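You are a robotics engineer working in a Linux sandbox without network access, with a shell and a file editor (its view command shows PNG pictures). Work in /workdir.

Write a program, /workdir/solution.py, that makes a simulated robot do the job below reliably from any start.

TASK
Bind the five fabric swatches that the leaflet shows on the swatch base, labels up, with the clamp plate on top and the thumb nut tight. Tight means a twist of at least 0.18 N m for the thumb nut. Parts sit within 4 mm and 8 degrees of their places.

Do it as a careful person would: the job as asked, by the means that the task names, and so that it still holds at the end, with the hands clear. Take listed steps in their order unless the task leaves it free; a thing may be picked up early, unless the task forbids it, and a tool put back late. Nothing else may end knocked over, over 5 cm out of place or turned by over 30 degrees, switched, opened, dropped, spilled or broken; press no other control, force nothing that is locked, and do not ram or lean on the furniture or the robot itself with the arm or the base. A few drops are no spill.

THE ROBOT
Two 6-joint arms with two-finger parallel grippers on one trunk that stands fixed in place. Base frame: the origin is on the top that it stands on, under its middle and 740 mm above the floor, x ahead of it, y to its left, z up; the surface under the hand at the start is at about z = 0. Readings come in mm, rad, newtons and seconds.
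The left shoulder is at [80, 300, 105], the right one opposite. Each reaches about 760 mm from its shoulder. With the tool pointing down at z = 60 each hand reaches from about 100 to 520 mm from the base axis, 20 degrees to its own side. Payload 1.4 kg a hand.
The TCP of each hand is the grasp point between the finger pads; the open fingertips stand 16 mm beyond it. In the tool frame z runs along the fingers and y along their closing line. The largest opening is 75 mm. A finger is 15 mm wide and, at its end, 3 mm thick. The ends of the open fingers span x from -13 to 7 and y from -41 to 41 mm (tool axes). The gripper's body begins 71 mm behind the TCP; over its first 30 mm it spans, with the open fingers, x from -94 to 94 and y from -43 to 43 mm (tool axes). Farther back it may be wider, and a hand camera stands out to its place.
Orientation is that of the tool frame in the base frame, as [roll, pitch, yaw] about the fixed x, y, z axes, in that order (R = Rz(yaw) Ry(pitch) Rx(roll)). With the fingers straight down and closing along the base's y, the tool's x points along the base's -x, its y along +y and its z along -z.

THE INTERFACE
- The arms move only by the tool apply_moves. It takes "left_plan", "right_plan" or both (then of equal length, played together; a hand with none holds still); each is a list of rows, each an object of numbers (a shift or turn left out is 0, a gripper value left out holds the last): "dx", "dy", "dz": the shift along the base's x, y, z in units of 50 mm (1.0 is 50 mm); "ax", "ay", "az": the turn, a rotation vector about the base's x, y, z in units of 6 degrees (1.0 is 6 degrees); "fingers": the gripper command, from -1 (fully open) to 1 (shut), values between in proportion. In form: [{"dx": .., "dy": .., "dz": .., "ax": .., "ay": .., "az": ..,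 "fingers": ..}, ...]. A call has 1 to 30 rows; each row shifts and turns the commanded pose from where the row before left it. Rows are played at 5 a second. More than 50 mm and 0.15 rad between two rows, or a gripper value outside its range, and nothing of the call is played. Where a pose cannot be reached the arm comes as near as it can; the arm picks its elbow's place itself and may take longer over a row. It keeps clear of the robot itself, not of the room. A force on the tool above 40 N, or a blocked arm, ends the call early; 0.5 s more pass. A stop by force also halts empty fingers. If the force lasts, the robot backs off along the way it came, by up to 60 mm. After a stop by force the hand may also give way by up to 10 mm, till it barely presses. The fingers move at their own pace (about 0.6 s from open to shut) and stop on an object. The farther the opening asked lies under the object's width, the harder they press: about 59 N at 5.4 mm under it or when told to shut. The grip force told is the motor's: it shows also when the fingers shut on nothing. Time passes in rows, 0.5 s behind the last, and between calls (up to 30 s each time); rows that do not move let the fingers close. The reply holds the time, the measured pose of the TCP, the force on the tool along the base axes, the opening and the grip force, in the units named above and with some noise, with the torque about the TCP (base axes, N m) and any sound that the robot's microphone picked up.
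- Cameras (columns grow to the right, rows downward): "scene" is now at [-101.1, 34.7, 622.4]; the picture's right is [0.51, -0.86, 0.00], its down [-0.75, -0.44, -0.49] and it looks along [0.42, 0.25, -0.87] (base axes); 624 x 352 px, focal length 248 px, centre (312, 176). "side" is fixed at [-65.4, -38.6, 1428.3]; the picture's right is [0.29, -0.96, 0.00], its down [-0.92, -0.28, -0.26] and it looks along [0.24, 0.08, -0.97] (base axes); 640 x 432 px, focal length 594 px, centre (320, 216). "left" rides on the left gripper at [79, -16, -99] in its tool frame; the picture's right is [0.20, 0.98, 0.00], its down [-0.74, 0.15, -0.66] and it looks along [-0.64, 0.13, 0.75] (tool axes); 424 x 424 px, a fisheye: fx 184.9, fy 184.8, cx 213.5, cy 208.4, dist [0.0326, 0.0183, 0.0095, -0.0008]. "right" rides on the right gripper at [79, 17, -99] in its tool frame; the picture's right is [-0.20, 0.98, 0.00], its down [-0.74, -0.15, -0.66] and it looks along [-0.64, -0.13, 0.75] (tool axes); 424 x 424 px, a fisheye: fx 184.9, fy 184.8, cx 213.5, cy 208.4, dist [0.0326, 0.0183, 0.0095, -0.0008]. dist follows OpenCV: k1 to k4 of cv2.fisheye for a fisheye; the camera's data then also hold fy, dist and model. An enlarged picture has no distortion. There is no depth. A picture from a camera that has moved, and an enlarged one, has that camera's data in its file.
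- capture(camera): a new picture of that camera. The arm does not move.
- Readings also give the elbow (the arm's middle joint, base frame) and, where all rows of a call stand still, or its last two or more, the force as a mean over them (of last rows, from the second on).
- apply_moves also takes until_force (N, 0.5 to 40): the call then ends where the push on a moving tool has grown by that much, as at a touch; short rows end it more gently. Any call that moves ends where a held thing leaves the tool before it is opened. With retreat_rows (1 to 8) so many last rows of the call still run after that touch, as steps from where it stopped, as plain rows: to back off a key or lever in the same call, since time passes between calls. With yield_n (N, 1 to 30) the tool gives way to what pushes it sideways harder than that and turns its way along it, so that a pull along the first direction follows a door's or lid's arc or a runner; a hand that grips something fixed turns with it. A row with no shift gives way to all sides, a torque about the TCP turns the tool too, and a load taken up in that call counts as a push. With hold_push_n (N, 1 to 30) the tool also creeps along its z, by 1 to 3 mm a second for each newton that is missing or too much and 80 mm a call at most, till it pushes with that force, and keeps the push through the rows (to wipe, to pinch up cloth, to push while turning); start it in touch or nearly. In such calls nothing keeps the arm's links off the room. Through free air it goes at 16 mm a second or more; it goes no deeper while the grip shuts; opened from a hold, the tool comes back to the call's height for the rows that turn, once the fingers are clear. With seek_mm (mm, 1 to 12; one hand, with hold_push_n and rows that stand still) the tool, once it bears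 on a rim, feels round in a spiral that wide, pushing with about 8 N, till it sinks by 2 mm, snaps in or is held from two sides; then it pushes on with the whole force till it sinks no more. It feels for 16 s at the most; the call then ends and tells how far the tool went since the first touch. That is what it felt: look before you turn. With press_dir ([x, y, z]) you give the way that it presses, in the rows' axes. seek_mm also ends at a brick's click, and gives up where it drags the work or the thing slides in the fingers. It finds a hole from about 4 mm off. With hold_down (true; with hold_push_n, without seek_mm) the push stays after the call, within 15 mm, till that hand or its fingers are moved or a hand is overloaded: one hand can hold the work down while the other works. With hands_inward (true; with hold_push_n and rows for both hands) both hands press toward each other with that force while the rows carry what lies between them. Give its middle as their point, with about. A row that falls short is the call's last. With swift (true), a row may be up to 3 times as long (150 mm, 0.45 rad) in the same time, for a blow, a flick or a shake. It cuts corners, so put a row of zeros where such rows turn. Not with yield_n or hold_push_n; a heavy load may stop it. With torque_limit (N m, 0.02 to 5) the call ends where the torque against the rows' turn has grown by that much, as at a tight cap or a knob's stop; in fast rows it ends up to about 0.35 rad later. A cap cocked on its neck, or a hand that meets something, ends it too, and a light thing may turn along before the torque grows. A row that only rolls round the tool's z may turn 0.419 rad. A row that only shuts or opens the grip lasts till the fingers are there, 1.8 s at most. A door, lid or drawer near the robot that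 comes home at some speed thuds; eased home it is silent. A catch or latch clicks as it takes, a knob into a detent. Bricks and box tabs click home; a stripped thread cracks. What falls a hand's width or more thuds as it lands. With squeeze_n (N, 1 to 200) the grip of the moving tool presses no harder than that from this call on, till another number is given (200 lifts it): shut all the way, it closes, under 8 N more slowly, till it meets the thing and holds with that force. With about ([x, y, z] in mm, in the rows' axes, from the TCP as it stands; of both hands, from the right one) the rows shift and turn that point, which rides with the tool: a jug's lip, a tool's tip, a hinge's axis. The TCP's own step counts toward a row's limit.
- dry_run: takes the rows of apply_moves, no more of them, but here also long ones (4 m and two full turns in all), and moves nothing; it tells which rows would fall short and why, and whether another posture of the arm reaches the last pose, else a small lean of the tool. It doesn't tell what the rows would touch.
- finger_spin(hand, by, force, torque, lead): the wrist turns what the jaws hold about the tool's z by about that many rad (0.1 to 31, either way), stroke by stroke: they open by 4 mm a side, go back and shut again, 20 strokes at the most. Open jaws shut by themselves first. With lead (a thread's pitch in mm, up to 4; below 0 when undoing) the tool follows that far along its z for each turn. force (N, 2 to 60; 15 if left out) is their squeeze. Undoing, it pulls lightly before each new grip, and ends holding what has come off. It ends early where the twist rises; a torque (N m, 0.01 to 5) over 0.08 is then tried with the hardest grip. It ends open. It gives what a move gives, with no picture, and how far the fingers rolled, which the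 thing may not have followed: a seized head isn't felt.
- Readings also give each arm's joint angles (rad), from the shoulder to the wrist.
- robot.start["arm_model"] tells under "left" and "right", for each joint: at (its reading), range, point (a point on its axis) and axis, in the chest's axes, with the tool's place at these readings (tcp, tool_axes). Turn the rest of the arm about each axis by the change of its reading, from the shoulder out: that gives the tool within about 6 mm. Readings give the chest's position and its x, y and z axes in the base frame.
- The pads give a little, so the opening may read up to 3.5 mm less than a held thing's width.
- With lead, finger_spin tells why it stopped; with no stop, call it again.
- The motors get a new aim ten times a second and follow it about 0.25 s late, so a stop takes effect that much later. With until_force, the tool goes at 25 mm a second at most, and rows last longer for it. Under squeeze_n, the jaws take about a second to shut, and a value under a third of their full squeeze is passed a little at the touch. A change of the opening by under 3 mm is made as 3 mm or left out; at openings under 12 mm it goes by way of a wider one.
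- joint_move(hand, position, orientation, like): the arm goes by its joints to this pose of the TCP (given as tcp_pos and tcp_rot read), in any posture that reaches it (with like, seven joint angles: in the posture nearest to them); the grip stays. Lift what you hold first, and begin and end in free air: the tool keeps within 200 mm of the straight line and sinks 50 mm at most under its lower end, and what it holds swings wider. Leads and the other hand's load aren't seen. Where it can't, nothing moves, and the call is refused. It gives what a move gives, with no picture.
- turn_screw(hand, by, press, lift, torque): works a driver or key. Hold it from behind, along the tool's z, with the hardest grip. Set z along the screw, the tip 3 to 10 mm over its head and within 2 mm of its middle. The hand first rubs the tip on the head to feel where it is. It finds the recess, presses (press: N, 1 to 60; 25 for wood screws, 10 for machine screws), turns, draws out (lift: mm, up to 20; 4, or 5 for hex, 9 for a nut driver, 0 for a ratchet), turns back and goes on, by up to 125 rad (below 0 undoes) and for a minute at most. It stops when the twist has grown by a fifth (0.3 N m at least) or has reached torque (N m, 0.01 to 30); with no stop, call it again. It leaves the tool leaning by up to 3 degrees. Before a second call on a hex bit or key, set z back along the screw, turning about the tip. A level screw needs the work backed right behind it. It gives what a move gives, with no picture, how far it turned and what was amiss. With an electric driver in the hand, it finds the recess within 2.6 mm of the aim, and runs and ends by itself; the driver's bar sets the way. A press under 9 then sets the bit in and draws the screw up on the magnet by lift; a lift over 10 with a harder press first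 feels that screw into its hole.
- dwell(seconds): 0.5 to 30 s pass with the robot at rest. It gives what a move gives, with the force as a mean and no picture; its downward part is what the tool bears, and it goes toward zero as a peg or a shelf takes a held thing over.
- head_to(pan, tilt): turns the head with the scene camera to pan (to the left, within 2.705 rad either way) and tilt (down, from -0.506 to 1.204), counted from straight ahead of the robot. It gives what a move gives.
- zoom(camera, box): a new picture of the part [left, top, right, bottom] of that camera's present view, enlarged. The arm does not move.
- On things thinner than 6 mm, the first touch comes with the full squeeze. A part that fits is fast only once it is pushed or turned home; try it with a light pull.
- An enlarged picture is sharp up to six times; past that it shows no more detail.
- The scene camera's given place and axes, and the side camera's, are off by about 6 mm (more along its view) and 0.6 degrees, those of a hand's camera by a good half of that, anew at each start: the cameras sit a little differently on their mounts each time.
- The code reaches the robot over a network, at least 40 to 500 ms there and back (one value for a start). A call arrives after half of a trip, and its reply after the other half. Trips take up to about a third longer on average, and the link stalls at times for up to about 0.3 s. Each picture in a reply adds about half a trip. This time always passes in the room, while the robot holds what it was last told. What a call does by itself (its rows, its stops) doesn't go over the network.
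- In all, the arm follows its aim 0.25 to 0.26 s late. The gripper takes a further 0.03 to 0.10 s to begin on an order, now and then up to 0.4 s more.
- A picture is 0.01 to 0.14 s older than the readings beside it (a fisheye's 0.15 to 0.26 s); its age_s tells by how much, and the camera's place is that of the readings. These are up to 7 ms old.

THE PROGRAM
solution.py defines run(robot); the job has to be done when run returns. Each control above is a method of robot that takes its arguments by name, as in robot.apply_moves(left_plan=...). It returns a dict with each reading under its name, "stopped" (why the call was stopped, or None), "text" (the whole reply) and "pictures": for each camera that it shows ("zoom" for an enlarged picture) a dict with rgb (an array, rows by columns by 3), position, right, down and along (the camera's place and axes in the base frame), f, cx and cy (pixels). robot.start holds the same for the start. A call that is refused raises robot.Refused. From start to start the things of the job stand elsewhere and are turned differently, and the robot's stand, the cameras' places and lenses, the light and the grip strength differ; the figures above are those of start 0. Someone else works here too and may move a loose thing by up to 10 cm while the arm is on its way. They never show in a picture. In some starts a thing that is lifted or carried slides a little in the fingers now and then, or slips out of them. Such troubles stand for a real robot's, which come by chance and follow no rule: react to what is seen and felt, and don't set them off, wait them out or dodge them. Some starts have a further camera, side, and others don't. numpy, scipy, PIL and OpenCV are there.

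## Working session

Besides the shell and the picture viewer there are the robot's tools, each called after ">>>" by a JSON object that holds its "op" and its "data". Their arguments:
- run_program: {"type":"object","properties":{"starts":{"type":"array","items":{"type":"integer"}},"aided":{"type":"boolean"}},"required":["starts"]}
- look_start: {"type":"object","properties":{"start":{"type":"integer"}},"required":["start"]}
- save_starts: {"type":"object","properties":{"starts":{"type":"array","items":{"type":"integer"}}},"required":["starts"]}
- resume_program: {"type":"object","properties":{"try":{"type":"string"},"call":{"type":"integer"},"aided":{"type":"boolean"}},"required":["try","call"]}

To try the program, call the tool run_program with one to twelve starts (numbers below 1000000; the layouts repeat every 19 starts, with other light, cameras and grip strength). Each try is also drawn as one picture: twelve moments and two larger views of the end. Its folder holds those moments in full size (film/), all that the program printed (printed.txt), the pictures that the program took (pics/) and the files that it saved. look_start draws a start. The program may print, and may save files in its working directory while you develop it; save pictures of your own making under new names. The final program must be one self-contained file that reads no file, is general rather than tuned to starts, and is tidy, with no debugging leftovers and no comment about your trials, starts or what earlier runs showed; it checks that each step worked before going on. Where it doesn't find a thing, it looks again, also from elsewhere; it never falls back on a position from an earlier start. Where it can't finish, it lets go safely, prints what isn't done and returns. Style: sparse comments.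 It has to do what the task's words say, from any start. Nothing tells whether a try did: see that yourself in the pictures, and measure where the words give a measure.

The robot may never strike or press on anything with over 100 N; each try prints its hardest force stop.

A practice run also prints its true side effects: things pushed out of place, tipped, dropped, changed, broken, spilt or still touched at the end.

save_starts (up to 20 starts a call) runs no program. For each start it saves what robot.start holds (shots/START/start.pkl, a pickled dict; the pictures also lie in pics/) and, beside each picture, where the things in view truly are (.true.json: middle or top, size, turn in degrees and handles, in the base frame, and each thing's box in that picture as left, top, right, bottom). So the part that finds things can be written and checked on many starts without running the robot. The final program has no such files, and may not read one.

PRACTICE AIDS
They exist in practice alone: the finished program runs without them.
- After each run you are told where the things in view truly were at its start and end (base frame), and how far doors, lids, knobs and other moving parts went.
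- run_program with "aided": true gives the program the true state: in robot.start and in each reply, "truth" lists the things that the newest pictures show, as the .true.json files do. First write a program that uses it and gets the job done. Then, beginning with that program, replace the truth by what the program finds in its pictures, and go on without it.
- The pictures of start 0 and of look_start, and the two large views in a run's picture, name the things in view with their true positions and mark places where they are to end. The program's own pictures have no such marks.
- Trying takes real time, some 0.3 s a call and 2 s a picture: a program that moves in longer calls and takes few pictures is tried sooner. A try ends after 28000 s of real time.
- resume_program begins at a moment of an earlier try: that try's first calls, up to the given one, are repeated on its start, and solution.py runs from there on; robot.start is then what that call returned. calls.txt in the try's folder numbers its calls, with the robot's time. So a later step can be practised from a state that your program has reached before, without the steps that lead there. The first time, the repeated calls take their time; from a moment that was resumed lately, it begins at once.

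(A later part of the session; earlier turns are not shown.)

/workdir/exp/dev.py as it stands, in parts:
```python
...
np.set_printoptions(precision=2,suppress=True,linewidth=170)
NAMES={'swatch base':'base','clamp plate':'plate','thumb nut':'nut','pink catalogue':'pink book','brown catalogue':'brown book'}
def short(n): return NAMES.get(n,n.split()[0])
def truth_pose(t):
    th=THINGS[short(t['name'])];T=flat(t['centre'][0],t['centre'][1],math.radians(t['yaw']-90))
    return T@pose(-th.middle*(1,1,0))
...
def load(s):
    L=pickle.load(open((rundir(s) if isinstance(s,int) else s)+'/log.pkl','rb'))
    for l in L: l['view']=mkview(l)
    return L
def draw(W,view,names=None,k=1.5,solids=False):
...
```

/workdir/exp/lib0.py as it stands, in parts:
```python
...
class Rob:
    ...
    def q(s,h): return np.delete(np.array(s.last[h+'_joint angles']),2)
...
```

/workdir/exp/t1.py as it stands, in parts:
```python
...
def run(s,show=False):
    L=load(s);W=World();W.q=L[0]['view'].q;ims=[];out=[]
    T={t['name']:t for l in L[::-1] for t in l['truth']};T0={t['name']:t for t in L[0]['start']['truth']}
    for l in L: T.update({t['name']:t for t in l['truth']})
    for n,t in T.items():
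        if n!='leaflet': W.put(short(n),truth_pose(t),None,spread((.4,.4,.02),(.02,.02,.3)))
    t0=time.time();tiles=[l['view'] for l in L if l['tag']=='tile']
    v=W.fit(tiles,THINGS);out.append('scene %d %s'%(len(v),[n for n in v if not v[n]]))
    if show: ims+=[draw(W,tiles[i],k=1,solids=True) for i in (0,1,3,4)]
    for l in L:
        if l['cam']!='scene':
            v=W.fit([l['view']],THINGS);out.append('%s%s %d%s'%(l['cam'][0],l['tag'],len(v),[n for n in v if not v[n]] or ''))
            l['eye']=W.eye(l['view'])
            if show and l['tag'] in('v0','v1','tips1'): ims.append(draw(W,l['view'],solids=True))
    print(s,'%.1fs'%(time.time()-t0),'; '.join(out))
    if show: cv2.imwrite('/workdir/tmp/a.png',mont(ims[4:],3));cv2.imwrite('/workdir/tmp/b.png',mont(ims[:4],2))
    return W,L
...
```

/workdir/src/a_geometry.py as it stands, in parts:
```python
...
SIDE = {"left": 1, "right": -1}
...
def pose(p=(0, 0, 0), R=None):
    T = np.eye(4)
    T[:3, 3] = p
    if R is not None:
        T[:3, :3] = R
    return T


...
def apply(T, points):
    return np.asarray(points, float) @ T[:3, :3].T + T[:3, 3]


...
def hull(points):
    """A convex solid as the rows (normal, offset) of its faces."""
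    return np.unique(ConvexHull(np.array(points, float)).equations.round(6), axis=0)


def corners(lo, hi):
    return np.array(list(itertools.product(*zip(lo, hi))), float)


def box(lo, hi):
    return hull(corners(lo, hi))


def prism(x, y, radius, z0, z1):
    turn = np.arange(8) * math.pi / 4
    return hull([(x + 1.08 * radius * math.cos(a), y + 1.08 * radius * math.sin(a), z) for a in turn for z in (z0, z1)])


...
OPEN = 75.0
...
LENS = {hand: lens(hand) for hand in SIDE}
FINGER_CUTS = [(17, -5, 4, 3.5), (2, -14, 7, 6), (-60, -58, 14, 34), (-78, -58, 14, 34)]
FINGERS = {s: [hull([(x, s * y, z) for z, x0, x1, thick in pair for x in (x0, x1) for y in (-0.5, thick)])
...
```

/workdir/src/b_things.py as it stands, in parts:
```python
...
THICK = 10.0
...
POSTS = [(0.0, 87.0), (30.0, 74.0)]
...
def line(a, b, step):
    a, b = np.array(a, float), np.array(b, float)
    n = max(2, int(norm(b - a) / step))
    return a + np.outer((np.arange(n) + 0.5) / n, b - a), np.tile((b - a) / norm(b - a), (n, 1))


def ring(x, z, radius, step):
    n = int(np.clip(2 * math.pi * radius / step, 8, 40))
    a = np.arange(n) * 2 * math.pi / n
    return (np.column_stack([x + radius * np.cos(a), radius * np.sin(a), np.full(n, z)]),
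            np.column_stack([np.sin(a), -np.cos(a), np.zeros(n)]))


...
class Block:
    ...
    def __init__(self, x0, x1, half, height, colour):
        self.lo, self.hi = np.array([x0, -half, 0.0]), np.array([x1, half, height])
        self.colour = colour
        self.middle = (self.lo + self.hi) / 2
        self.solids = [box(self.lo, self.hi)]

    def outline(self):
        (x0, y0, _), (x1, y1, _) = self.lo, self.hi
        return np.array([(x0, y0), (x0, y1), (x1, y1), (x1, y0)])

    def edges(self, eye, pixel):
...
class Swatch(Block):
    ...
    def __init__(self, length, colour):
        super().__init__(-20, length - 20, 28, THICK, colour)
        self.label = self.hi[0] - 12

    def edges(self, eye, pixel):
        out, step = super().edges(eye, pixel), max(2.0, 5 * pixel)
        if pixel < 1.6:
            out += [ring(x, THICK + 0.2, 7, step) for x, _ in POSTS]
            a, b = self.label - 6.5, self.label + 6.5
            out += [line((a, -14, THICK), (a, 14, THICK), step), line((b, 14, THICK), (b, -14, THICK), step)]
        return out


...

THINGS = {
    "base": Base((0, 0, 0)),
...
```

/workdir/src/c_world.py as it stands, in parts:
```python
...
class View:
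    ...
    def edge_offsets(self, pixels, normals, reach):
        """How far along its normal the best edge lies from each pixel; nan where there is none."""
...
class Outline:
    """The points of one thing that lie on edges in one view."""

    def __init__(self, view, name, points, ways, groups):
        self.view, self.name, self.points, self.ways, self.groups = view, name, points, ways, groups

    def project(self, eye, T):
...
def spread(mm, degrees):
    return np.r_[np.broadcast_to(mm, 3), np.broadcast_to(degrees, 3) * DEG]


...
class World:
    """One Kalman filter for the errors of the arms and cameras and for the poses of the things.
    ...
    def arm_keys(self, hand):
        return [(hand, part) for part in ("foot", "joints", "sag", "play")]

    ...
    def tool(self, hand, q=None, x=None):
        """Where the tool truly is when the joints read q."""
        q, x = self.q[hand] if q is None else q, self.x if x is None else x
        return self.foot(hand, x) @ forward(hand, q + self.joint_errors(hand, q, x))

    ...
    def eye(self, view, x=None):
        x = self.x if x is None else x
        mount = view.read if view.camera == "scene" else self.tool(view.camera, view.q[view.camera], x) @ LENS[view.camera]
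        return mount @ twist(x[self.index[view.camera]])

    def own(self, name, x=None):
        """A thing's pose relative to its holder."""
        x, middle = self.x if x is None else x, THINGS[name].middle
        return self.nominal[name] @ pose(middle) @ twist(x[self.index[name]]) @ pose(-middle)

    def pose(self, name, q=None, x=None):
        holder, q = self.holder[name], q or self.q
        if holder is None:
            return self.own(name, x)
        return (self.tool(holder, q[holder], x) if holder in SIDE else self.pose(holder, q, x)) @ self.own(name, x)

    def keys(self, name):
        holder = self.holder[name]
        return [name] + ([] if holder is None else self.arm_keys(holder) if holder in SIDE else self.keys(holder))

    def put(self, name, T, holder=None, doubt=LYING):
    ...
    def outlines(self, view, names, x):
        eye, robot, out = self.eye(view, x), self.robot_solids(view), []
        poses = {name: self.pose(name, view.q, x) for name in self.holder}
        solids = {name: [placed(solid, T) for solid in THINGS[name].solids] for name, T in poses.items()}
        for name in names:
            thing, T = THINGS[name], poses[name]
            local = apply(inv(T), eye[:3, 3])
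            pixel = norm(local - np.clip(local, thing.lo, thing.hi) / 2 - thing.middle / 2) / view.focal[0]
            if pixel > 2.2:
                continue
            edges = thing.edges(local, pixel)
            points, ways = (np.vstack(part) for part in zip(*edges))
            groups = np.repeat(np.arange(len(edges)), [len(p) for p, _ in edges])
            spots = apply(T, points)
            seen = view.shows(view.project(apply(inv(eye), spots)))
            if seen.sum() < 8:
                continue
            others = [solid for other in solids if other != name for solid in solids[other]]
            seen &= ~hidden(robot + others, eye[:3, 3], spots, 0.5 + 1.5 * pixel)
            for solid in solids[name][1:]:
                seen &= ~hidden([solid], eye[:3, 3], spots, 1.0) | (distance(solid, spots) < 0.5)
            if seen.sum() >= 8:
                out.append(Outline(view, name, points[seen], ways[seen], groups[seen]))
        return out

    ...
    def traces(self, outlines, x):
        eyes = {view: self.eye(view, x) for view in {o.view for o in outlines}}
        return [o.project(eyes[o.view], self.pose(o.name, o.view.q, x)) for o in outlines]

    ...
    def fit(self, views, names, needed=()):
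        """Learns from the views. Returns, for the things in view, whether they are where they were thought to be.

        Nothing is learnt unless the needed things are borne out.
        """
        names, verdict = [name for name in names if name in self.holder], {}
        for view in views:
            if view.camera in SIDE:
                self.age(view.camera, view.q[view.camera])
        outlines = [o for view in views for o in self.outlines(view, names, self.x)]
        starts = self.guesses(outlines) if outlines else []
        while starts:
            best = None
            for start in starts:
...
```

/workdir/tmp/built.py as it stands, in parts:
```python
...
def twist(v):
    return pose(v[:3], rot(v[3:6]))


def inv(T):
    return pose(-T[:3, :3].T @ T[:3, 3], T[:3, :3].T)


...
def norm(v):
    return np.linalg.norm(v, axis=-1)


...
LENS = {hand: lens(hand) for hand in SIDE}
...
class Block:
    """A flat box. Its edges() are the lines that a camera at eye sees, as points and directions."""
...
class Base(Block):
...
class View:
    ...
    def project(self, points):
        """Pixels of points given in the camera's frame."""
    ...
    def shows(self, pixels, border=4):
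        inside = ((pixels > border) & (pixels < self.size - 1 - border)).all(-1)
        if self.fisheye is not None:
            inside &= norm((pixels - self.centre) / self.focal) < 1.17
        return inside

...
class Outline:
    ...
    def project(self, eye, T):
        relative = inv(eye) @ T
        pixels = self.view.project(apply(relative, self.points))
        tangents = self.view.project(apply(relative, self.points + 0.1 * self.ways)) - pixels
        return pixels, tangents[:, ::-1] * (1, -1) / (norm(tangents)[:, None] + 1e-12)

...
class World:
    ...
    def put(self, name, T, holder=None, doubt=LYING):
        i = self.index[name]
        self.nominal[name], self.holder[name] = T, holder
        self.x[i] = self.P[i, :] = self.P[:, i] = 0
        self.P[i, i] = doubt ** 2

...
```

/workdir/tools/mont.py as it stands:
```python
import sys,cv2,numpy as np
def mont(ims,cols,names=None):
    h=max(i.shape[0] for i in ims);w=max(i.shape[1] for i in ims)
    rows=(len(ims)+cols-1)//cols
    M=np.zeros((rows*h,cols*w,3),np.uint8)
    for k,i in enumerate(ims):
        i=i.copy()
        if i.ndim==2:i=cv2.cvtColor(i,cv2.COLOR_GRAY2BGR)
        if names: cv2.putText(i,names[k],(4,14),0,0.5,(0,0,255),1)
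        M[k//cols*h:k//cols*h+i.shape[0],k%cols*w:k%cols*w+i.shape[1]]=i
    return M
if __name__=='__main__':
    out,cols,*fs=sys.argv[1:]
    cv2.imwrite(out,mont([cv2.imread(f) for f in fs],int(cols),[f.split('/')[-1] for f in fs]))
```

```bash
cd /workdir; python3 - <<'E'
import re
p='src/a_geometry.py';s=open(p).read()
s=s[:s.index('FINGER_CUTS')]+'''FINGER_CUTS = [(16.5, -6, 5.5, 3.2), (6, -14, 6, 5.2), (-14, -28, 7, 9.5), (-56, -58, 12, 27), (-76, -58, 12, 22)]
FINGERS = {s: [hull([(x, s * y, z) for z, x0, x1, thick in pair for x in (x0, x1) for y in (-0.3, thick)])
               for pair in zip(FINGER_CUTS, FINGER_CUTS[1:])] for s in (1, -1)}
PALM = [box((-96, -50, -104), (0, 50, -68)), box((-80, -34, -210), (-8, 34, -100))]
CAMERA_STALK = hull(np.vstack([corners((62, -38, -132), (100, 38, -84)), corners((-20, -15, -150), (0, 15, -115))]))
LINK_SOLIDS = [box((-42, -48, -50), (58, 48, 38)), box((-42, -50, -30), (42, 50, 305)),
               box((-42, -45, -25), (280, 45, 100)), box((-38, -42, -110), (75, 42, 35))]
FOOT_PLATES = [box((22, 300 * s - 102, 0), (98, 300 * s + 102, 5)) for s in (1, -1)]
PEDESTALS = [prism(60, 300 * s, 42, 0, 62) for s in (1, -1)]
MAST = [prism(0, 0, 56, 0, 32), hull(np.vstack([corners((-28, -28, 0), (28, 28, 0)), corners((-50, -28, 330), (6, 28, 330))]))]
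'''
open(p,'w').write(s)
p='src/b_things.py';s=open(p).read()
s=s.replace('''        if pixel < 1.6:
            out += [ring(x, THICK + 0.2, 7, step) for x, _ in POSTS]
            a, b''','''        out += [ring(x, THICK + 0.2, radius, step) for radius, coarsest in ((3.6, 0.9), (7, 0.45))
                for x, _ in POSTS if pixel < coarsest]
        if pixel < 1.0:
            a, b''')
s=s.replace('''THINGS = {''','''def jaw_edges():
    """The outline of the open fingertips as the hand's own camera sees it."""
    inner = [(4, 0, 16), (-5, 0, 15.3), (-12.5, 0, 6.5)]
    outer = [(5, 3, 15), (5, 7.1, -7)]
    return [line(np.multiply(a, (1, s, 1)) + (0, s * OPEN / 2, 0), np.multiply(b, (1, s, 1)) + (0, s * OPEN / 2, 0), 0.8)
            for s in (1, -1) for a, b in (inner[:2], inner[1:], outer)]


THINGS = {''')
open(p,'w').write(s)
p='src/c_world.py';s=open(p).read()
s=s.replace('''    def __init__(self, view, name, points, ways, groups):
        self.view, self.name, self.points, self.ways, self.groups = view, name, points, ways, groups
''','''    def __init__(self, view, name, edges):
        self.view, self.name = view, name
        self.points, self.ways = (np.vstack(part) for part in zip(*edges))
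        self.groups = np.repeat(np.arange(len(edges)), [len(points) for points, _ in edges])

    def keep(self, chosen):
        self.points, self.ways, self.groups = self.points[chosen], self.ways[chosen], self.groups[chosen]
        return self
''')
s=s.replace('''        holder, q = self.holder[name], q or self.q
        if holder is None:
            return self.own(name, x)
        return (self.tool(holder, q[holder], x) if holder in SIDE else self.pose(holder, q, x)) @ self.own(name, x)

    def keys(self, name):
        holder = self.holder[name]
        return [name] + ([] if holder is None else self.arm_keys(holder) if holder in SIDE else self.keys(holder))
''','''        if name is None:
            return np.eye(4)
        if name in SIDE:
            return self.tool(name, (q or self.q)[name], x)
        return self.pose(self.holder[name], q, x) @ self.own(name, x)

    def keys(self, name):
        return [] if name is None else self.arm_keys(name) if name in SIDE else [name] + self.keys(self.holder[name])
''')
s=s.replace('''        for name in names:
            thing, T = THINGS[name], poses[name]
''','''        for name in names:
            if name in SIDE:
                out.append(Outline(view, name, jaw_edges()))
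                continue
            thing, T = THINGS[name], poses[name]
''')
s=s.replace('''            edges = thing.edges(local, pixel)
            points, ways = (np.vstack(part) for part in zip(*edges))
            groups = np.repeat(np.arange(len(edges)), [len(p) for p, _ in edges])
            spots = apply(T, points)
''','''            outline = Outline(view, name, thing.edges(local, pixel))
            spots = apply(T, outline.points)
''')
s=s.replace("out.append(Outline(view, name, points[seen], ways[seen], groups[seen]))","out.append(outline.keep(seen))")
s=s.replace("names, verdict = [name for name in names if name in self.holder], {}","names, verdict = [name for name in names if name in self.holder or name in SIDE], {}")
open(p,'w').write(s)
E
cat > exp/t3.py <<'E'
from dev import *
M=[];R={}
ims=[]
for s in range(19,38):
    L=load(s);W=World();W.q=L[0]['view'].q;o_=[]
    for l in L:
        if l['tag'] in('tips0','tips1'):
            h=l['cam'];v=W.fit([l['view']],[h]);o_.append(v[h])
            if v[h]:
                os_=W.outlines(l['view'],[h],W.x);px,n=W.traces(os_,W.x)[0];e=l['view'].edge_offsets(px,n,3)
                R.setdefault(h,[]).append(e)
            if not v[h] or len(ims)<4: ims.append(draw(W,l['view'],[h],k=1,solids=True))
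    for h in SIDE: M.append(W.x[W.index[h]]/spread(1,1)*[SIDE[h],1,1,1,SIDE[h],SIDE[h]])
    print(s,o_,M[-2],M[-1])
print(np.mean(M,0),np.std(M,0),np.sqrt(np.diag(W.P)[W.index['left']])/spread(1,1))
g=os_[0].groups
for h in R:
    e=np.nanmedian(R[h],0)
    for k in range(6): print(h,k,e[g==k][::2])
cv2.imwrite('/workdir/tmp/a.png',mont(ims[:8],4))
E
cd exp; OMP_NUM_THREADS=1 python3 t3.py 2>&1 | grep -v Warn
```

```text
19 [True, True, True, True] [-0.65 -4.29  2.74 -0.05 -0.11  0.11] [ 4.09  0.21  1.79 -0.1   0.2  -0.15]
20 [True, True, True, True] [ 0.7   0.73  1.65 -0.29  0.    0.16] [-2.43 -0.03  4.24 -0.32 -0.23  0.37]
21 [True, True, True, True] [-1.88 -1.1   3.56 -0.17 -0.29  0.01] [-1.6   4.07  2.85 -0.52 -0.19  0.12]
22 [True, True, True, True] [ 0.28 -3.54 -8.09 -0.06  0.11  0.46] [ 1.85  2.01  0.4  -0.43  0.05  0.17]
23 [True, True, True, True] [ 0.81 -2.47 -4.61 -0.1   0.08  0.13] [ 1.33  2.15  0.56 -0.22 -0.02  0.07]
24 [True, True, True, True] [ 0.22 -4.4  -4.77 -0.   -0.03  0.17] [ 1.04 -0.76 -6.24 -0.19  0.    0.06]
25 [True, True, True, True] [-1.13  0.18  0.99 -0.2  -0.32  0.15] [ 3.2  -0.45  1.64 -0.21  0.22  0.15]
26 [True, True, True, True] [-3.38 -0.04  4.69 -0.35 -0.31  0.07] [ 0.24  2.66  3.73 -0.45 -0.14 -0.16]
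27 [True, True, True, True] [ 2.03  0.04 -0.12 -0.16 -0.    0.14] [ 1.95  0.01  0.83 -0.24  0.12  0.29]
28 [True, True, True, True] [ 2.25 -0.91 -1.83 -0.17  0.22  0.09] [-0.21  0.13  2.16 -0.13  0.03  0.23]
29 [True, True, True, True] [-0.18 -0.7   2.12 -0.35 -0.03  0.34] [ 0.85  0.13 -4.88 -0.33  0.1   0.39]
30 [True, True, True, True] [-0.31 -1.66  3.54 -0.15 -0.15  0.15] [ 3.61  2.19  3.79 -0.29  0.14  0.03]
31 [True, True, True, True] [-4.51  0.63  3.76 -0.37 -0.31  0.21] [ 1.01  0.19 -1.71 -0.14 -0.02 -0.09]
32 [True, False, True, True] [-2.98  1.08 -2.9  -0.32 -0.17  0.39] [ 2.75  2.51  2.71 -0.32  0.25  1.06]
33 [True, True, True, True] [-0.1   0.44  4.   -0.29  0.03  0.19] [-0.9  -2.99  2.53 -0.21 -0.11  0.18]
34 [True, True, True, True] [-1.58  2.23  0.6  -0.31 -0.2   0.04] [-0.65  0.93 -8.16 -0.28 -0.03  0.17]
35 [True, True, True, True] [-3.38 -3.7   0.49 -0.04 -0.11  0.42] [ 4.32 -0.75  8.79 -0.16  0.24 -0.03]
36 [True, True, True, True] [ 0.59  1.62  1.   -0.21 -0.16 -0.18] [-1.18  1.63 -0.51 -0.3  -0.21 -0.06]
37 [True, True, True, True] [ 2.2   2.94  1.51 -0.4  -0.02 -0.19] [-1.48 -1.69  5.39 -0.13 -0.16  0.29]
[ 0.18 -0.02  0.74 -0.24 -0.04  0.16] [2.09 2.01 3.68 0.12 0.16 0.22] [0.77 0.61 0.17 0.27 0.3  0.11]
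left 0 [ 0.91  0.63  0.42  0.22  0.03 -0.09]
left 1 [-0.39 -0.96 -1.14 -1.17 -1.18 -1.25 -1.36]
left 2 [ 0.21  0.26  0.19  0.16  0.13  0.08  0.05  0.01 -0.02 -0.05 -0.08 -0.12 -0.16 -0.21]
left 3 [-0.41 -0.29 -0.21 -0.11 -0.09 -0.07]
left 4 [-0.01  0.18  0.19  0.2   0.19  0.17  0.22]
left 5 [-0.07 -0.14 -0.1  -0.1  -0.07 -0.04 -0.01  0.02  0.05  0.04  0.09  0.08  0.13  0.14]
right 0 [0.57 0.36 0.3  0.23 0.14 0.11]
right 1 [-0.   -0.21 -0.25 -0.27 -0.25 -0.29 -0.28]
right 2 [ 0.04  0.13  0.08  0.07  0.06  0.04  0.03 -0.   -0.03 -0.03 -0.06 -0.09 -0.11 -0.13]
right 3 [-0.85 -0.58 -0.39 -0.19 -0.01  0.09]
right 4 [0.36 0.96 1.01 1.09 1.17 1.23 1.28]
right 5 [-0.19 -0.22 -0.19 -0.17 -0.14 -0.07 -0.04 -0.01  0.01  0.06  0.07  0.11  0.13  0.16]
```

View /workdir/tmp/a.png

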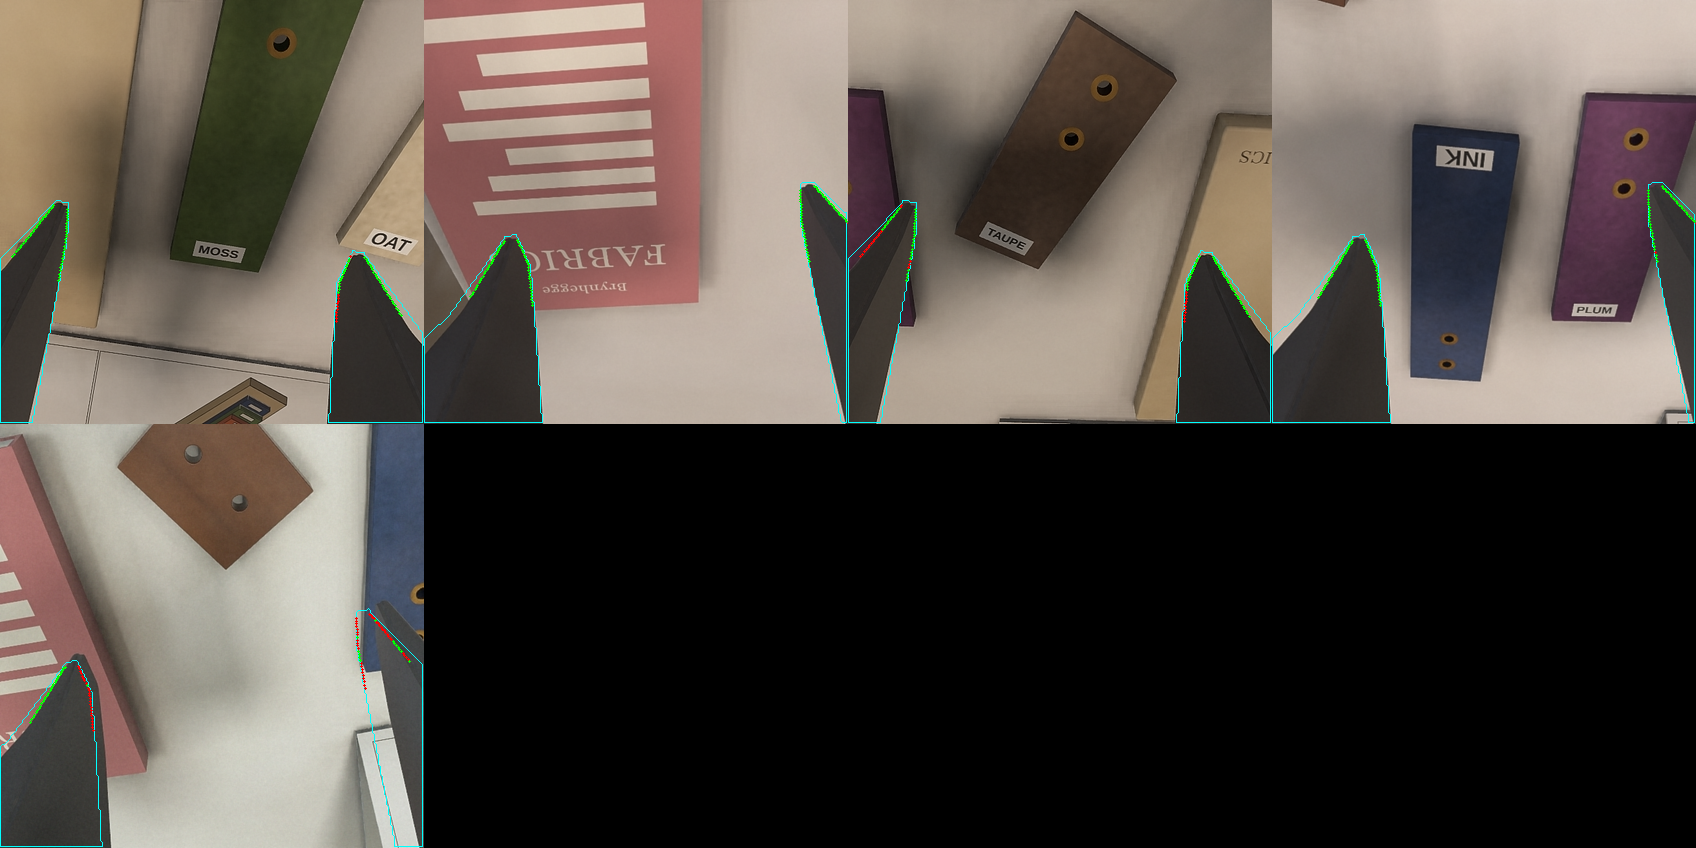

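```bash
cd /workdir; cat > exp/t4.py <<'E'
from dev import *
import dev
from scipy.optimize import least_squares
P=np.array([(4, 0, 16), (-5, 0, 15.3), (-12.5, 0, 6.5),(5, 3, 15), (5, 7.1, -7)],float);P0=P.copy()
def edges(P):
    out=[]
    for s in(1,-1):
        for i,j,n in((0,1,10),(1,2,14),(3,4,26)):
            a,b=(P[k]*(1,s,1)+(0,s*37.5,0) for k in(i,j));out.append(line(a,b,norm(b-a)/(n+.01)))
    return out
dev.jaw_edges=lambda: edges(P)
V=[(s,l['view']) for s in range(19,38) for l in load(s) if l['tag']=='tips0']
for it in range(3):
    D=[]
    for s,v in V:
        W=World();W.q=v.q;h=v.camera
        if W.fit([v],[h])[h]:
            o=W.outlines(v,[h],W.x);px,n=W.traces(o,W.x)[0];e=v.edge_offsets(px,n,3);D.append((v,W.x[W.index[h]].copy(),px+n*e[:,None],n))
    mir=lambda h:np.array([SIDE[h],1,1,1,SIDE[h],SIDE[h]])
    mean=np.mean([d[1]*mir(d[0].camera) for d in D],0);print(len(D),mean/spread(1,1),np.nanstd(e))
    def f(p):
        pts=np.vstack([e[0] for e in edges(p.reshape(5,3))]);r=[]
        for v,x,px,n in D:
            E=LENS[v.camera]@twist(x-mean*mir(v.camera)*[.5,.5,.5,1,1,1]);r.append(np.nan_to_num(((v.project(apply(inv(E),pts))-px)*n).sum(1)))
        return np.r_[np.concatenate(r),(p-P0.ravel())*3]
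    r=least_squares(f,P.ravel(),loss='soft_l1',f_scale=.4);P=r.x.reshape(5,3);print(P.round(2).tolist(),r.fun[:-15].std())
E
cd exp; OMP_NUM_THREADS=1 python3 t4.py 2>&1 | grep -v Warn
```

```text
37 [ 0.02  0.09  0.66 -0.17 -0.01  0.14] 0.5631978568413828
[[3.98, 0.39, 16.57], [-5.77, 0.38, 16.5], [-14.65, 0.34, 6.67], [5.45, 3.19, 15.02], [5.38, 7.17, -6.99]] 0.2435052302492853
38 [ 0.05  0.07  0.41 -0.01  0.02  0.01] 0.1690684255889663
[[4.0, 0.63, 17.21], [-6.26, 0.62, 17.1], [-15.49, 0.59, 6.76], [5.18, 3.53, 15.02], [5.12, 7.5, -6.98]] 0.22210780435704294
38 [ 0.02  0.03  0.21  0.    0.01 -0.  ] 0.16435877545272323
[[4.0, 0.72, 17.39], [-6.39, 0.7, 17.27], [-15.76, 0.67, 6.76], [5.09, 3.66, 15.02], [5.04, 7.61, -6.98]] 0.23289764337076474
```

```bash
cd /workdir; python3 - <<'E'
p='src/b_things.py';s=open(p).read()
s=s.replace("[(4, 0, 16), (-5, 0, 15.3), (-12.5, 0, 6.5)]","[(4, 0.66, 17.3), (-6.3, 0.66, 17.2), (-15.6, 0.62, 6.8)]").replace("[(5, 3, 15), (5, 7.1, -7)]","[(5.1, 3.6, 15), (5.1, 7.55, -7)]")
open(p,'w').write(s)
p='src/a_geometry.py';s=open(p).read()
s=s.replace("[(16.5, -6, 5.5, 3.2), (6, -14, 6, 5.2), (-14, -28, 7, 9.5)","[(17, -6, 5.5, 3.4), (6, -15, 6, 5.4), (-14, -28, 7, 9.5)").replace("for y in (-0.3, thick)","for y in (0, thick)")
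open(p,'w').write(s)
E
cat > exp/t5.py <<'E'
from dev import *
S={}
for s in range(19,38):
    if s in(33,35): continue
    L=load(s);W=World();W.q=L[0]['view'].q;out=[]
    T={t['name']:t for l in L[::-1] for t in l['truth']}
    for l in L: T.update({t['name']:t for t in l['truth']})
    for n,t in T.items():
        if n!='leaflet': W.put(short(n),truth_pose(t),None,spread((1,1,.02),(.02,.02,.5)))
    for l in L:
        if l['tag'] in('tips0','tips1'): W.fit([l['view']],[l['cam']])
    W.fit([l['view'] for l in L if l['tag']=='tile'],THINGS)
    for l in L:
        if l['cam']!='scene':
            v=W.fit([l['view']],THINGS);out+=['%s%s:%s'%(l['cam'][0],l['tag'],n) for n in v if not v[n]]
            os_=W.outlines(l['view'],[n for n in v if v[n]],W.x);eye=W.eye(l['view'])
            for o,(px,n) in zip(os_,W.traces(os_,W.x)):
                Tn=W.pose(o.name);e=l['view'].edge_offsets(px,n,3)
                side=np.cross(o.ways,(0,0,1));vert=abs(o.ways[:,2])>.9
                loc=apply(inv(Tn),eye[:3,3]);side[vert]=np.cross(o.ways[vert],o.points[vert]-loc);side/=norm(side)[:,None]
                rate=((l['view'].project(apply(inv(eye)@Tn,o.points+.1*side))-px)*n).sum(1)*10
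                for g in np.unique(o.groups):
                    k=(o.groups==g)&np.isfinite(e)&(abs(rate)>1.6)
                    if k.sum()<4: continue
                    p=o.points[o.groups==g];w=o.ways[o.groups==g];kind=type(THINGS[o.name]).__name__
                    if w.std(0).max()>.05: key=(kind,'ring%.1f'%np.median(abs(p[:,1]/w[:,0].clip(-9,9)+1e-9)),round(p[0,2]),int(p[:,0].mean()>15))
                    elif vert[k].all(): key=(kind,'flank',int(p[0,0]>15),int(w[0,2]))
                    else: key=(kind,'x' if abs(w[0,0])>.5 else 'y',round(p[0,2]),round(abs(p[0,1])) if abs(w[0,0])>.5 else round(p[0,0]-(THINGS[o.name].hi[0] if p[0,0]>0 else 0),1))
                    S.setdefault(key,[]).append(np.median(e[k]/rate[k]))
    E=[]
    for n,t in T.items():
        if n!='leaflet': E.append(apply(W.pose(short(n)),THINGS[short(n)].middle)[:2]-t['centre'][:2])
    print(s,np.std(E,0),out)
for k in sorted(S,key=str): print(k,len(S[k]),'%.2f +-%.2f'%(np.median(S[k]),np.std(S[k])))
E
cd exp; time OMP_NUM_THREADS=1 python3 t5.py 2>&1 | grep -v Warn
```

```text
  if w.std(0).max()>.05: key=(kind,'ring%.1f'%np.median(abs(p[:,1]/w[:,0].clip(-9,9)+1e-9)),round(p[0,2]),int(p[:,0].mean()>15))
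19 [ 22.92 348.01] ['rv0:plate', 'lv1:nut', 'lv2:base']
20 [0.26 0.8 ] ['ltips0:base', 'ltips1:base', 'rv1:base', 'lv2:base']
21 [0.37 0.42] ['rtips0:purple']
22 [0.17 0.45] ['ltips0:green', 'rtips0:blue', 'lv1:brown']
23 [ 16.53 347.47] ['ltips0:brown', 'ltips1:base', 'ltips1:nut', 'rv2:blue']
24 [ 11.2  346.41] ['ltips0:base', 'rv0:nut', 'ltips1:purple', 'rv1:brown']
25 [ 37.05 351.21] ['lv0:brown', 'lv0:cream', 'ltips1:base', 'lv2:base', 'rv2:nut', 'rv2:pink book']
26 [0.34 0.33] ['lv0:green', 'ltips0:cream', 'rtips0:purple', 'lv1:cream', 'rv2:nut', 'lv4:grey']
27 [ 34.38 320.02] ['lv2:cream']
28 [0.39 0.42] ['ltips0:orange', 'lv2:cream', 'rv2:green', 'lv3:grey', 'rv4:nut']
29 [0.28 0.4 ] ['rv0:nut', 'rv1:base', 'rv2:nut', 'rv3:plate']
30 [0.35 0.26] ['rv0:nut', 'lv4:orange']
31 [0.42 0.57] ['lv0:cream', 'rv0:plate', 'lv1:nut', 'ltips1:base', 'rv1:nut']
32 [0.21 0.5 ] ['rtips0:blue', 'rv1:nut', 'lv2:cream']
34 [ 31.98 353.86] ['rtips0:blue', 'lv1:nut', 'rv1:nut', 'rtips1:plate', 'lv2:green', 'lv4:green']
36 [0.29 0.51] ['rv0:nut', 'rtips1:purple', 'lv2:green']
37 [ 11.73 347.46] ['ltips0:base', 'rtips0:blue', 'rv1:blue', 'rv1:nut', 'lv2:green', 'rv2:nut', 'rv3:nut']
('Base', 'flank', 0, -1) 6 -0.13 +-0.49
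('Base', 'flank', 0, 1) 5 -0.10 +-0.36
('Base', 'flank', 1, -1) 9 0.27 +-0.67
('Base', 'flank', 1, 1) 6 -0.14 +-0.83
('Base', 'x', 0, 47) 12 0.08 +-0.38
('Base', 'x', 16, 47) 23 0.03 +-0.31
('Base', 'y', 0, np.float64(-40.0)) 1 -0.10 +-0.00
('Base', 'y', 0, np.float64(0.0)) 7 0.01 +-0.33
('Base', 'y', 16, np.float64(-40.0)) 1 0.15 +-0.00
('Base', 'y', 16, np.float64(0.0)) 7 0.14 +-0.27
('Block', 'x', 0, 74) 11 0.03 +-0.04
('Block', 'x', 18, 74) 10 0.00 +-0.01
('Block', 'y', 0, np.float64(0.0)) 1 0.19 +-0.00
('Block', 'y', 18, np.float64(0.0)) 2 0.02 +-0.03
('Nut', 'flank', 0, -1) 1 -0.19 +-0.00
('Nut', 'flank', 0, 1) 1 0.02 +-0.00
('Nut', 'ring12.7', 13, 0) 1 -0.02 +-0.00
('Nut', 'ringnan', 0, 0) 1 0.18 +-0.00
('Nut', 'ringnan', 14, 0) 1 0.01 +-0.00
('Plate', 'ringnan', 10, 0) 4 -0.14 +-0.09
('Plate', 'ringnan', 10, 1) 4 0.01 +-0.13
('Plate', 'x', 0, 28) 2 0.32 +-0.27
('Plate', 'x', 10, 28) 5 0.08 +-0.18
('Plate', 'y', 0, np.float64(-20.0)) 3 0.19 +-0.36
('Plate', 'y', 0, np.float64(0.0)) 1 0.06 +-0.00
('Plate', 'y', 10, np.float64(-20.0)) 2 0.11 +-0.04
('Plate', 'y', 10, np.float64(0.0)) 3 0.07 +-0.29
('Swatch', 'ringnan', 10, 0) 30 0.17 +-0.11
('Swatch', 'ringnan', 10, 1) 34 0.24 +-0.16
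('Swatch', 'x', 0, 28) 73 0.06 +-0.29
('Swatch', 'x', 10, 28) 87 0.01 +-0.23
('Swatch', 'y', 0, np.float64(-20.0)) 19 0.05 +-0.26
('Swatch', 'y', 0, np.float64(0.0)) 21 0.09 +-0.10
('Swatch', 'y', 10, np.float64(-18.5)) 34 0.43 +-0.25
('Swatch', 'y', 10, np.float64(-20.0)) 21 -0.08 +-0.16
('Swatch', 'y', 10, np.float64(-5.5)) 28 0.38 +-0.20
('Swatch', 'y', 10, np.float64(0.0)) 18 -0.03 +-0.19
real	0m30.175s
user	0m30.013s
sys	0m0.148s
```

```bash
cd /workdir; sed -i 's/self.label - 6.5, self.label + 6.5/self.label - 6.05, self.label + 6.05/; s/((3.6, 0.9), (7, 0.45))/((3.45, 0.9), (7, 0.45))/' src/b_things.py
cat > exp/t6.py <<'E'
from dev import *
ims=[];names=[];allnames=set()
for s in range(19,38):
    if s in(33,35): continue
    L=load(s);W=World();W.q=L[0]['view'].q;out=[]
    T={t['name']:t for l in L[::-1] for t in l['truth']}
    for l in L: T.update({t['name']:t for t in l['truth']})
    allnames|=set(T)
    for n,t in T.items():
        if n!='leaflet' and ('catalogue' not in n or n in NAMES): W.put(short(n),truth_pose(t),None,spread((1,1,.02),(.02,.02,.5)))
    for l in L:
        if l['tag'] in('tips0','tips1'): W.fit([l['view']],[l['cam']])
    W.fit([l['view'] for l in L if l['tag']=='tile'],THINGS)
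    for l in L:
        if l['cam']!='scene':
            v=W.fit([l['view']],THINGS)
            for n in v:
                if not v[n]:
                    o=W.outlines(l['view'],[n],W.x)
                    if not o: continue
                    px=W.traces(o,W.x)[0][0];c=(px.max(0)+px.min(0))/2;r=max(20,(px.max(0)-px.min(0)).max()/2+12);k=110/r
                    im=draw(W,l['view'],[n],k=k);ims.append(cv2.getRectSubPix(im,(220,220),tuple((c*k).tolist())));names.append('%d %s%s %s'%(s,l['cam'][0],l['tag'],n))
print(allnames,len(ims))
cv2.imwrite('/workdir/tmp/a.png',mont(ims[:48],8,names[:48]))
E
cd exp; time OMP_NUM_THREADS=1 python3 t6.py 2>&1 | grep -v Warn
```

```text
{'orange catalogue', 'cream swatch', 'blue swatch', 'orange swatch', 'thumb nut', 'brown swatch', 'leaflet', 'clamp plate', 'purple swatch', 'swatch base', 'green swatch', 'pink catalogue', 'grey swatch', 'brown catalogue'} 65
real	0m28.183s
user	0m28.078s
sys	0m0.172s
```

View /workdir/tmp/a.png

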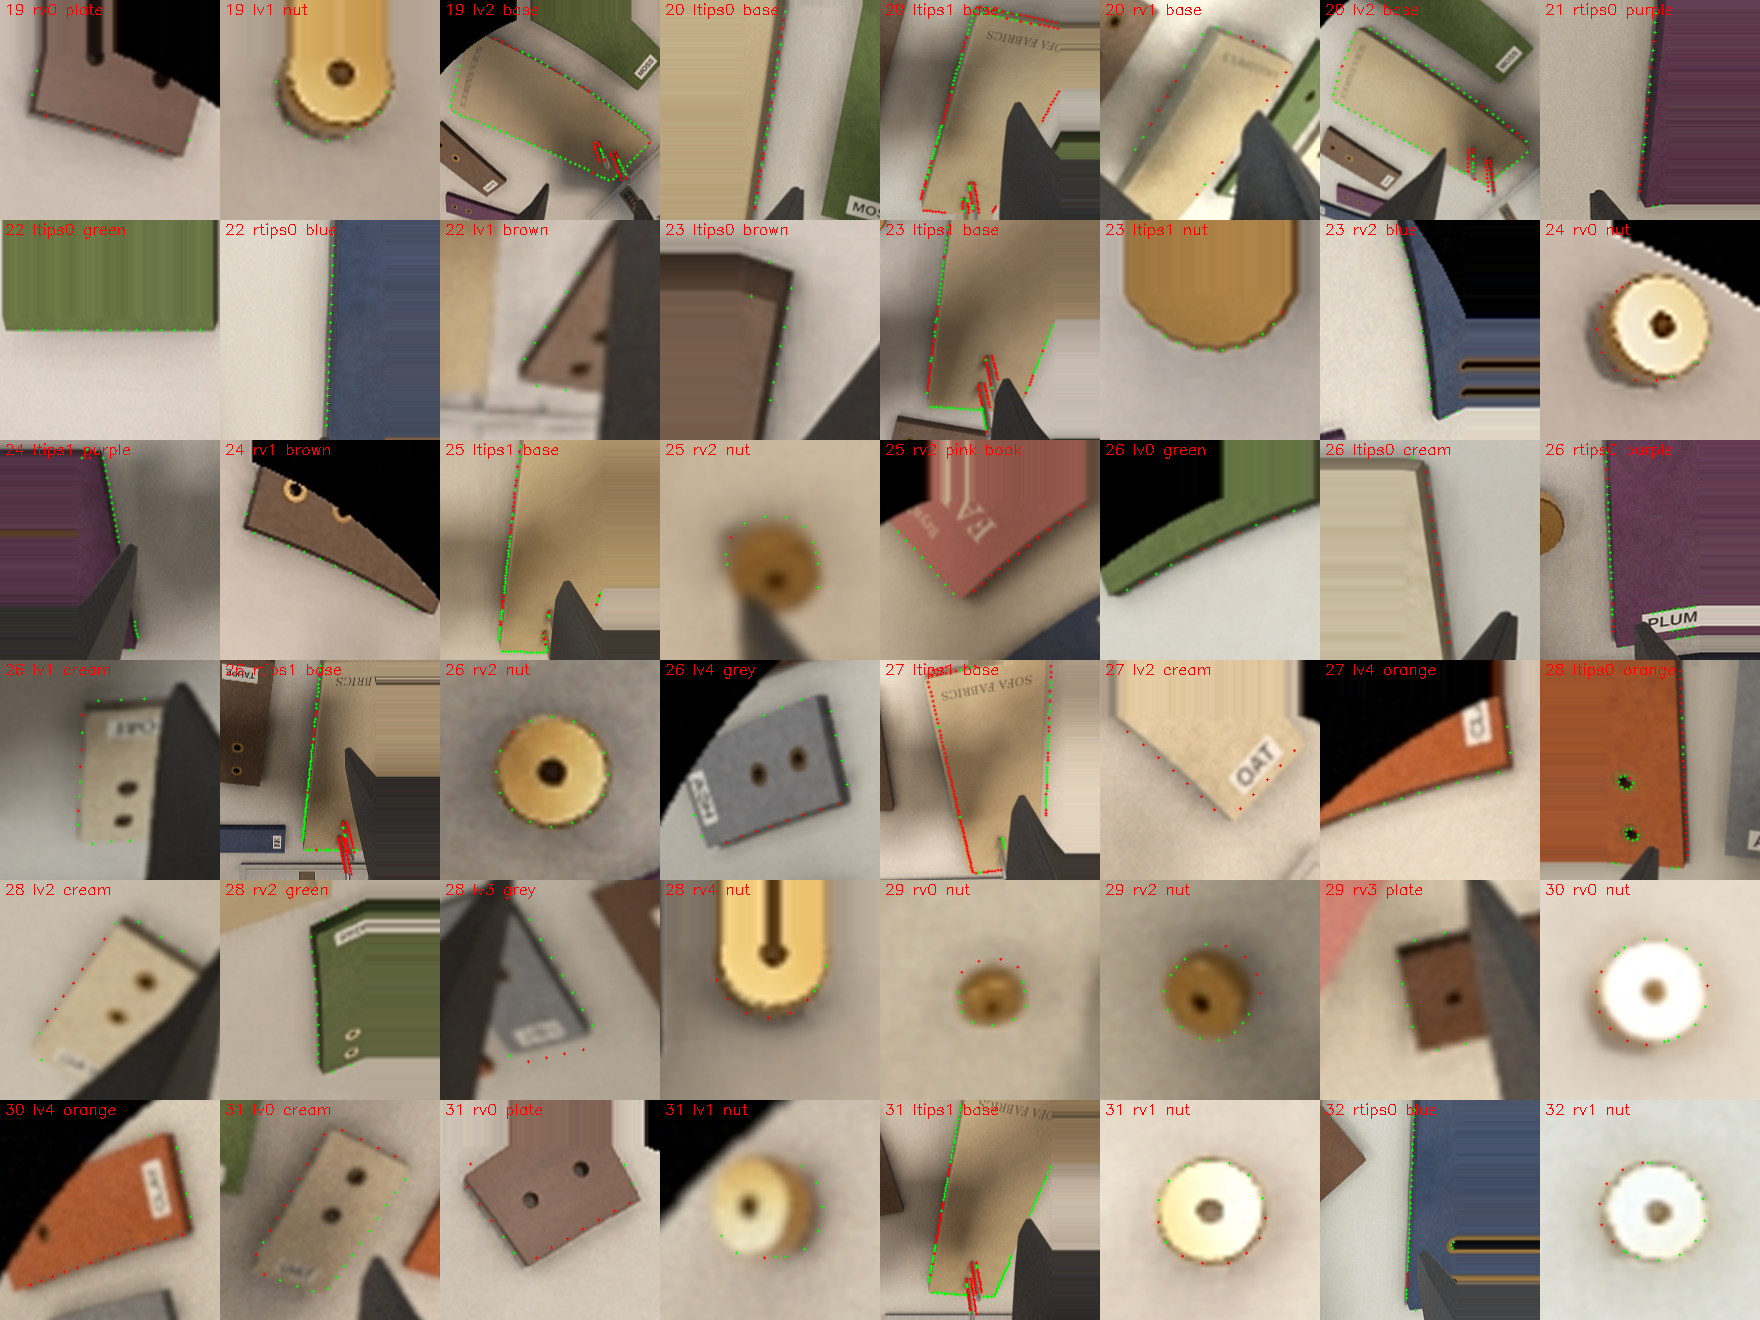

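```bash
cd /workdir; sed -i "s/def short(n): return NAMES.get(n,n.split()\[0\])/def short(n): return NAMES.get(n,'far' if 'catalogue' in n else n.split()[0])/" exp/dev.py
cat > exp/t7.py <<'E'
from dev import *
ims=[];names=[]
def mark(W,v,T,tag):
    eye=W.eye(v);P=lambda p:v.project(apply(inv(eye)@T,p))
    pts=P([(0,0,16),(0,0,87),(30,0,16),(30,0,74)])
    if not v.shows(pts).sum()>=3: return
    c=(pts.max(0)+pts.min(0))/2;r=max(30,(pts.max(0)-pts.min(0)).max()/2+20);k=230/r
    im=cv2.resize(v.rgb[:,:,::-1],None,fx=k,fy=k,interpolation=cv2.INTER_CUBIC)
    for x,top in POSTS:
        for z,rad in((16,3),(top,1.75),(top-2,3)):
            for p in P(ring(x,z,rad,1)[0]): cv2.circle(im,tuple(((p+.5)*k-.5).round().astype(int)),1,(0,255,0),-1)
    ims.append(cv2.getRectSubPix(im,(460,460),tuple((c*k).tolist())));names.append(tag)
import dev
Base.edges=lambda self,eye,pixel:Block.edges(self,eye,pixel)
for s in (19,20,23,26,28,31,'/workdir/runs/006_start1'):
    L=load(s);W=World();W.q=L[0]['view'].q
    T={t['name']:t for l in L[::-1] for t in l['truth'] or []}
    for n,t in T.items():
        if short(n) in THINGS: W.put(short(n),truth_pose(t),None,spread((1,1,.02),(.02,.02,.5)))
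    for l in L:
        if l['tag'] in('tips0','tips1'): W.fit([l['view']],[l['cam']])
    for l in L:
        if l['cam']!='scene':
            v=W.fit([l['view']],THINGS)
            if v.get('base') and (l['box'] is not None or l['tag']=='v2'): mark(W,l['view'],W.pose('base'),'%s %s%s'%(str(s)[-3:],l['cam'][0],l['tag']))
print(len(ims))
cv2.imwrite('/workdir/tmp/a.png',mont(ims[-12:],4,names[-12:]))
E
cd exp; time OMP_NUM_THREADS=1 python3 t7.py 2>&1 | grep -v Warn
```

```text
Traceback (most recent call last):
  File "/workdir/exp/t7.py", line 24, in <module>
    v=W.fit([l['view']],THINGS)
  File "/workdir/tmp/built.py", line 676, in fit
    outlines = [o for view in views for o in self.outlines(view, names, self.x)]
                                             ~~~~~~~~~~~~~^^^^^^^^^^^^^^^^^^^^^
  File "/workdir/tmp/built.py", line 576, in outlines
    eye, robot, out = self.eye(view, x), self.robot_solids(view), []
                      ~~~~~~~~^^^^^^^^^
  File "/workdir/tmp/built.py", line 507, in eye
    mount = view.read if view.camera == "scene" else self.tool(view.camera, view.q[view.camera], x) @ LENS[view.camera]
                                                                            ~~~~~~^^^^^^^^^^^^^
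KeyError: 'side'
real	0m9.425s
user	0m9.286s
sys	0m0.172s
```

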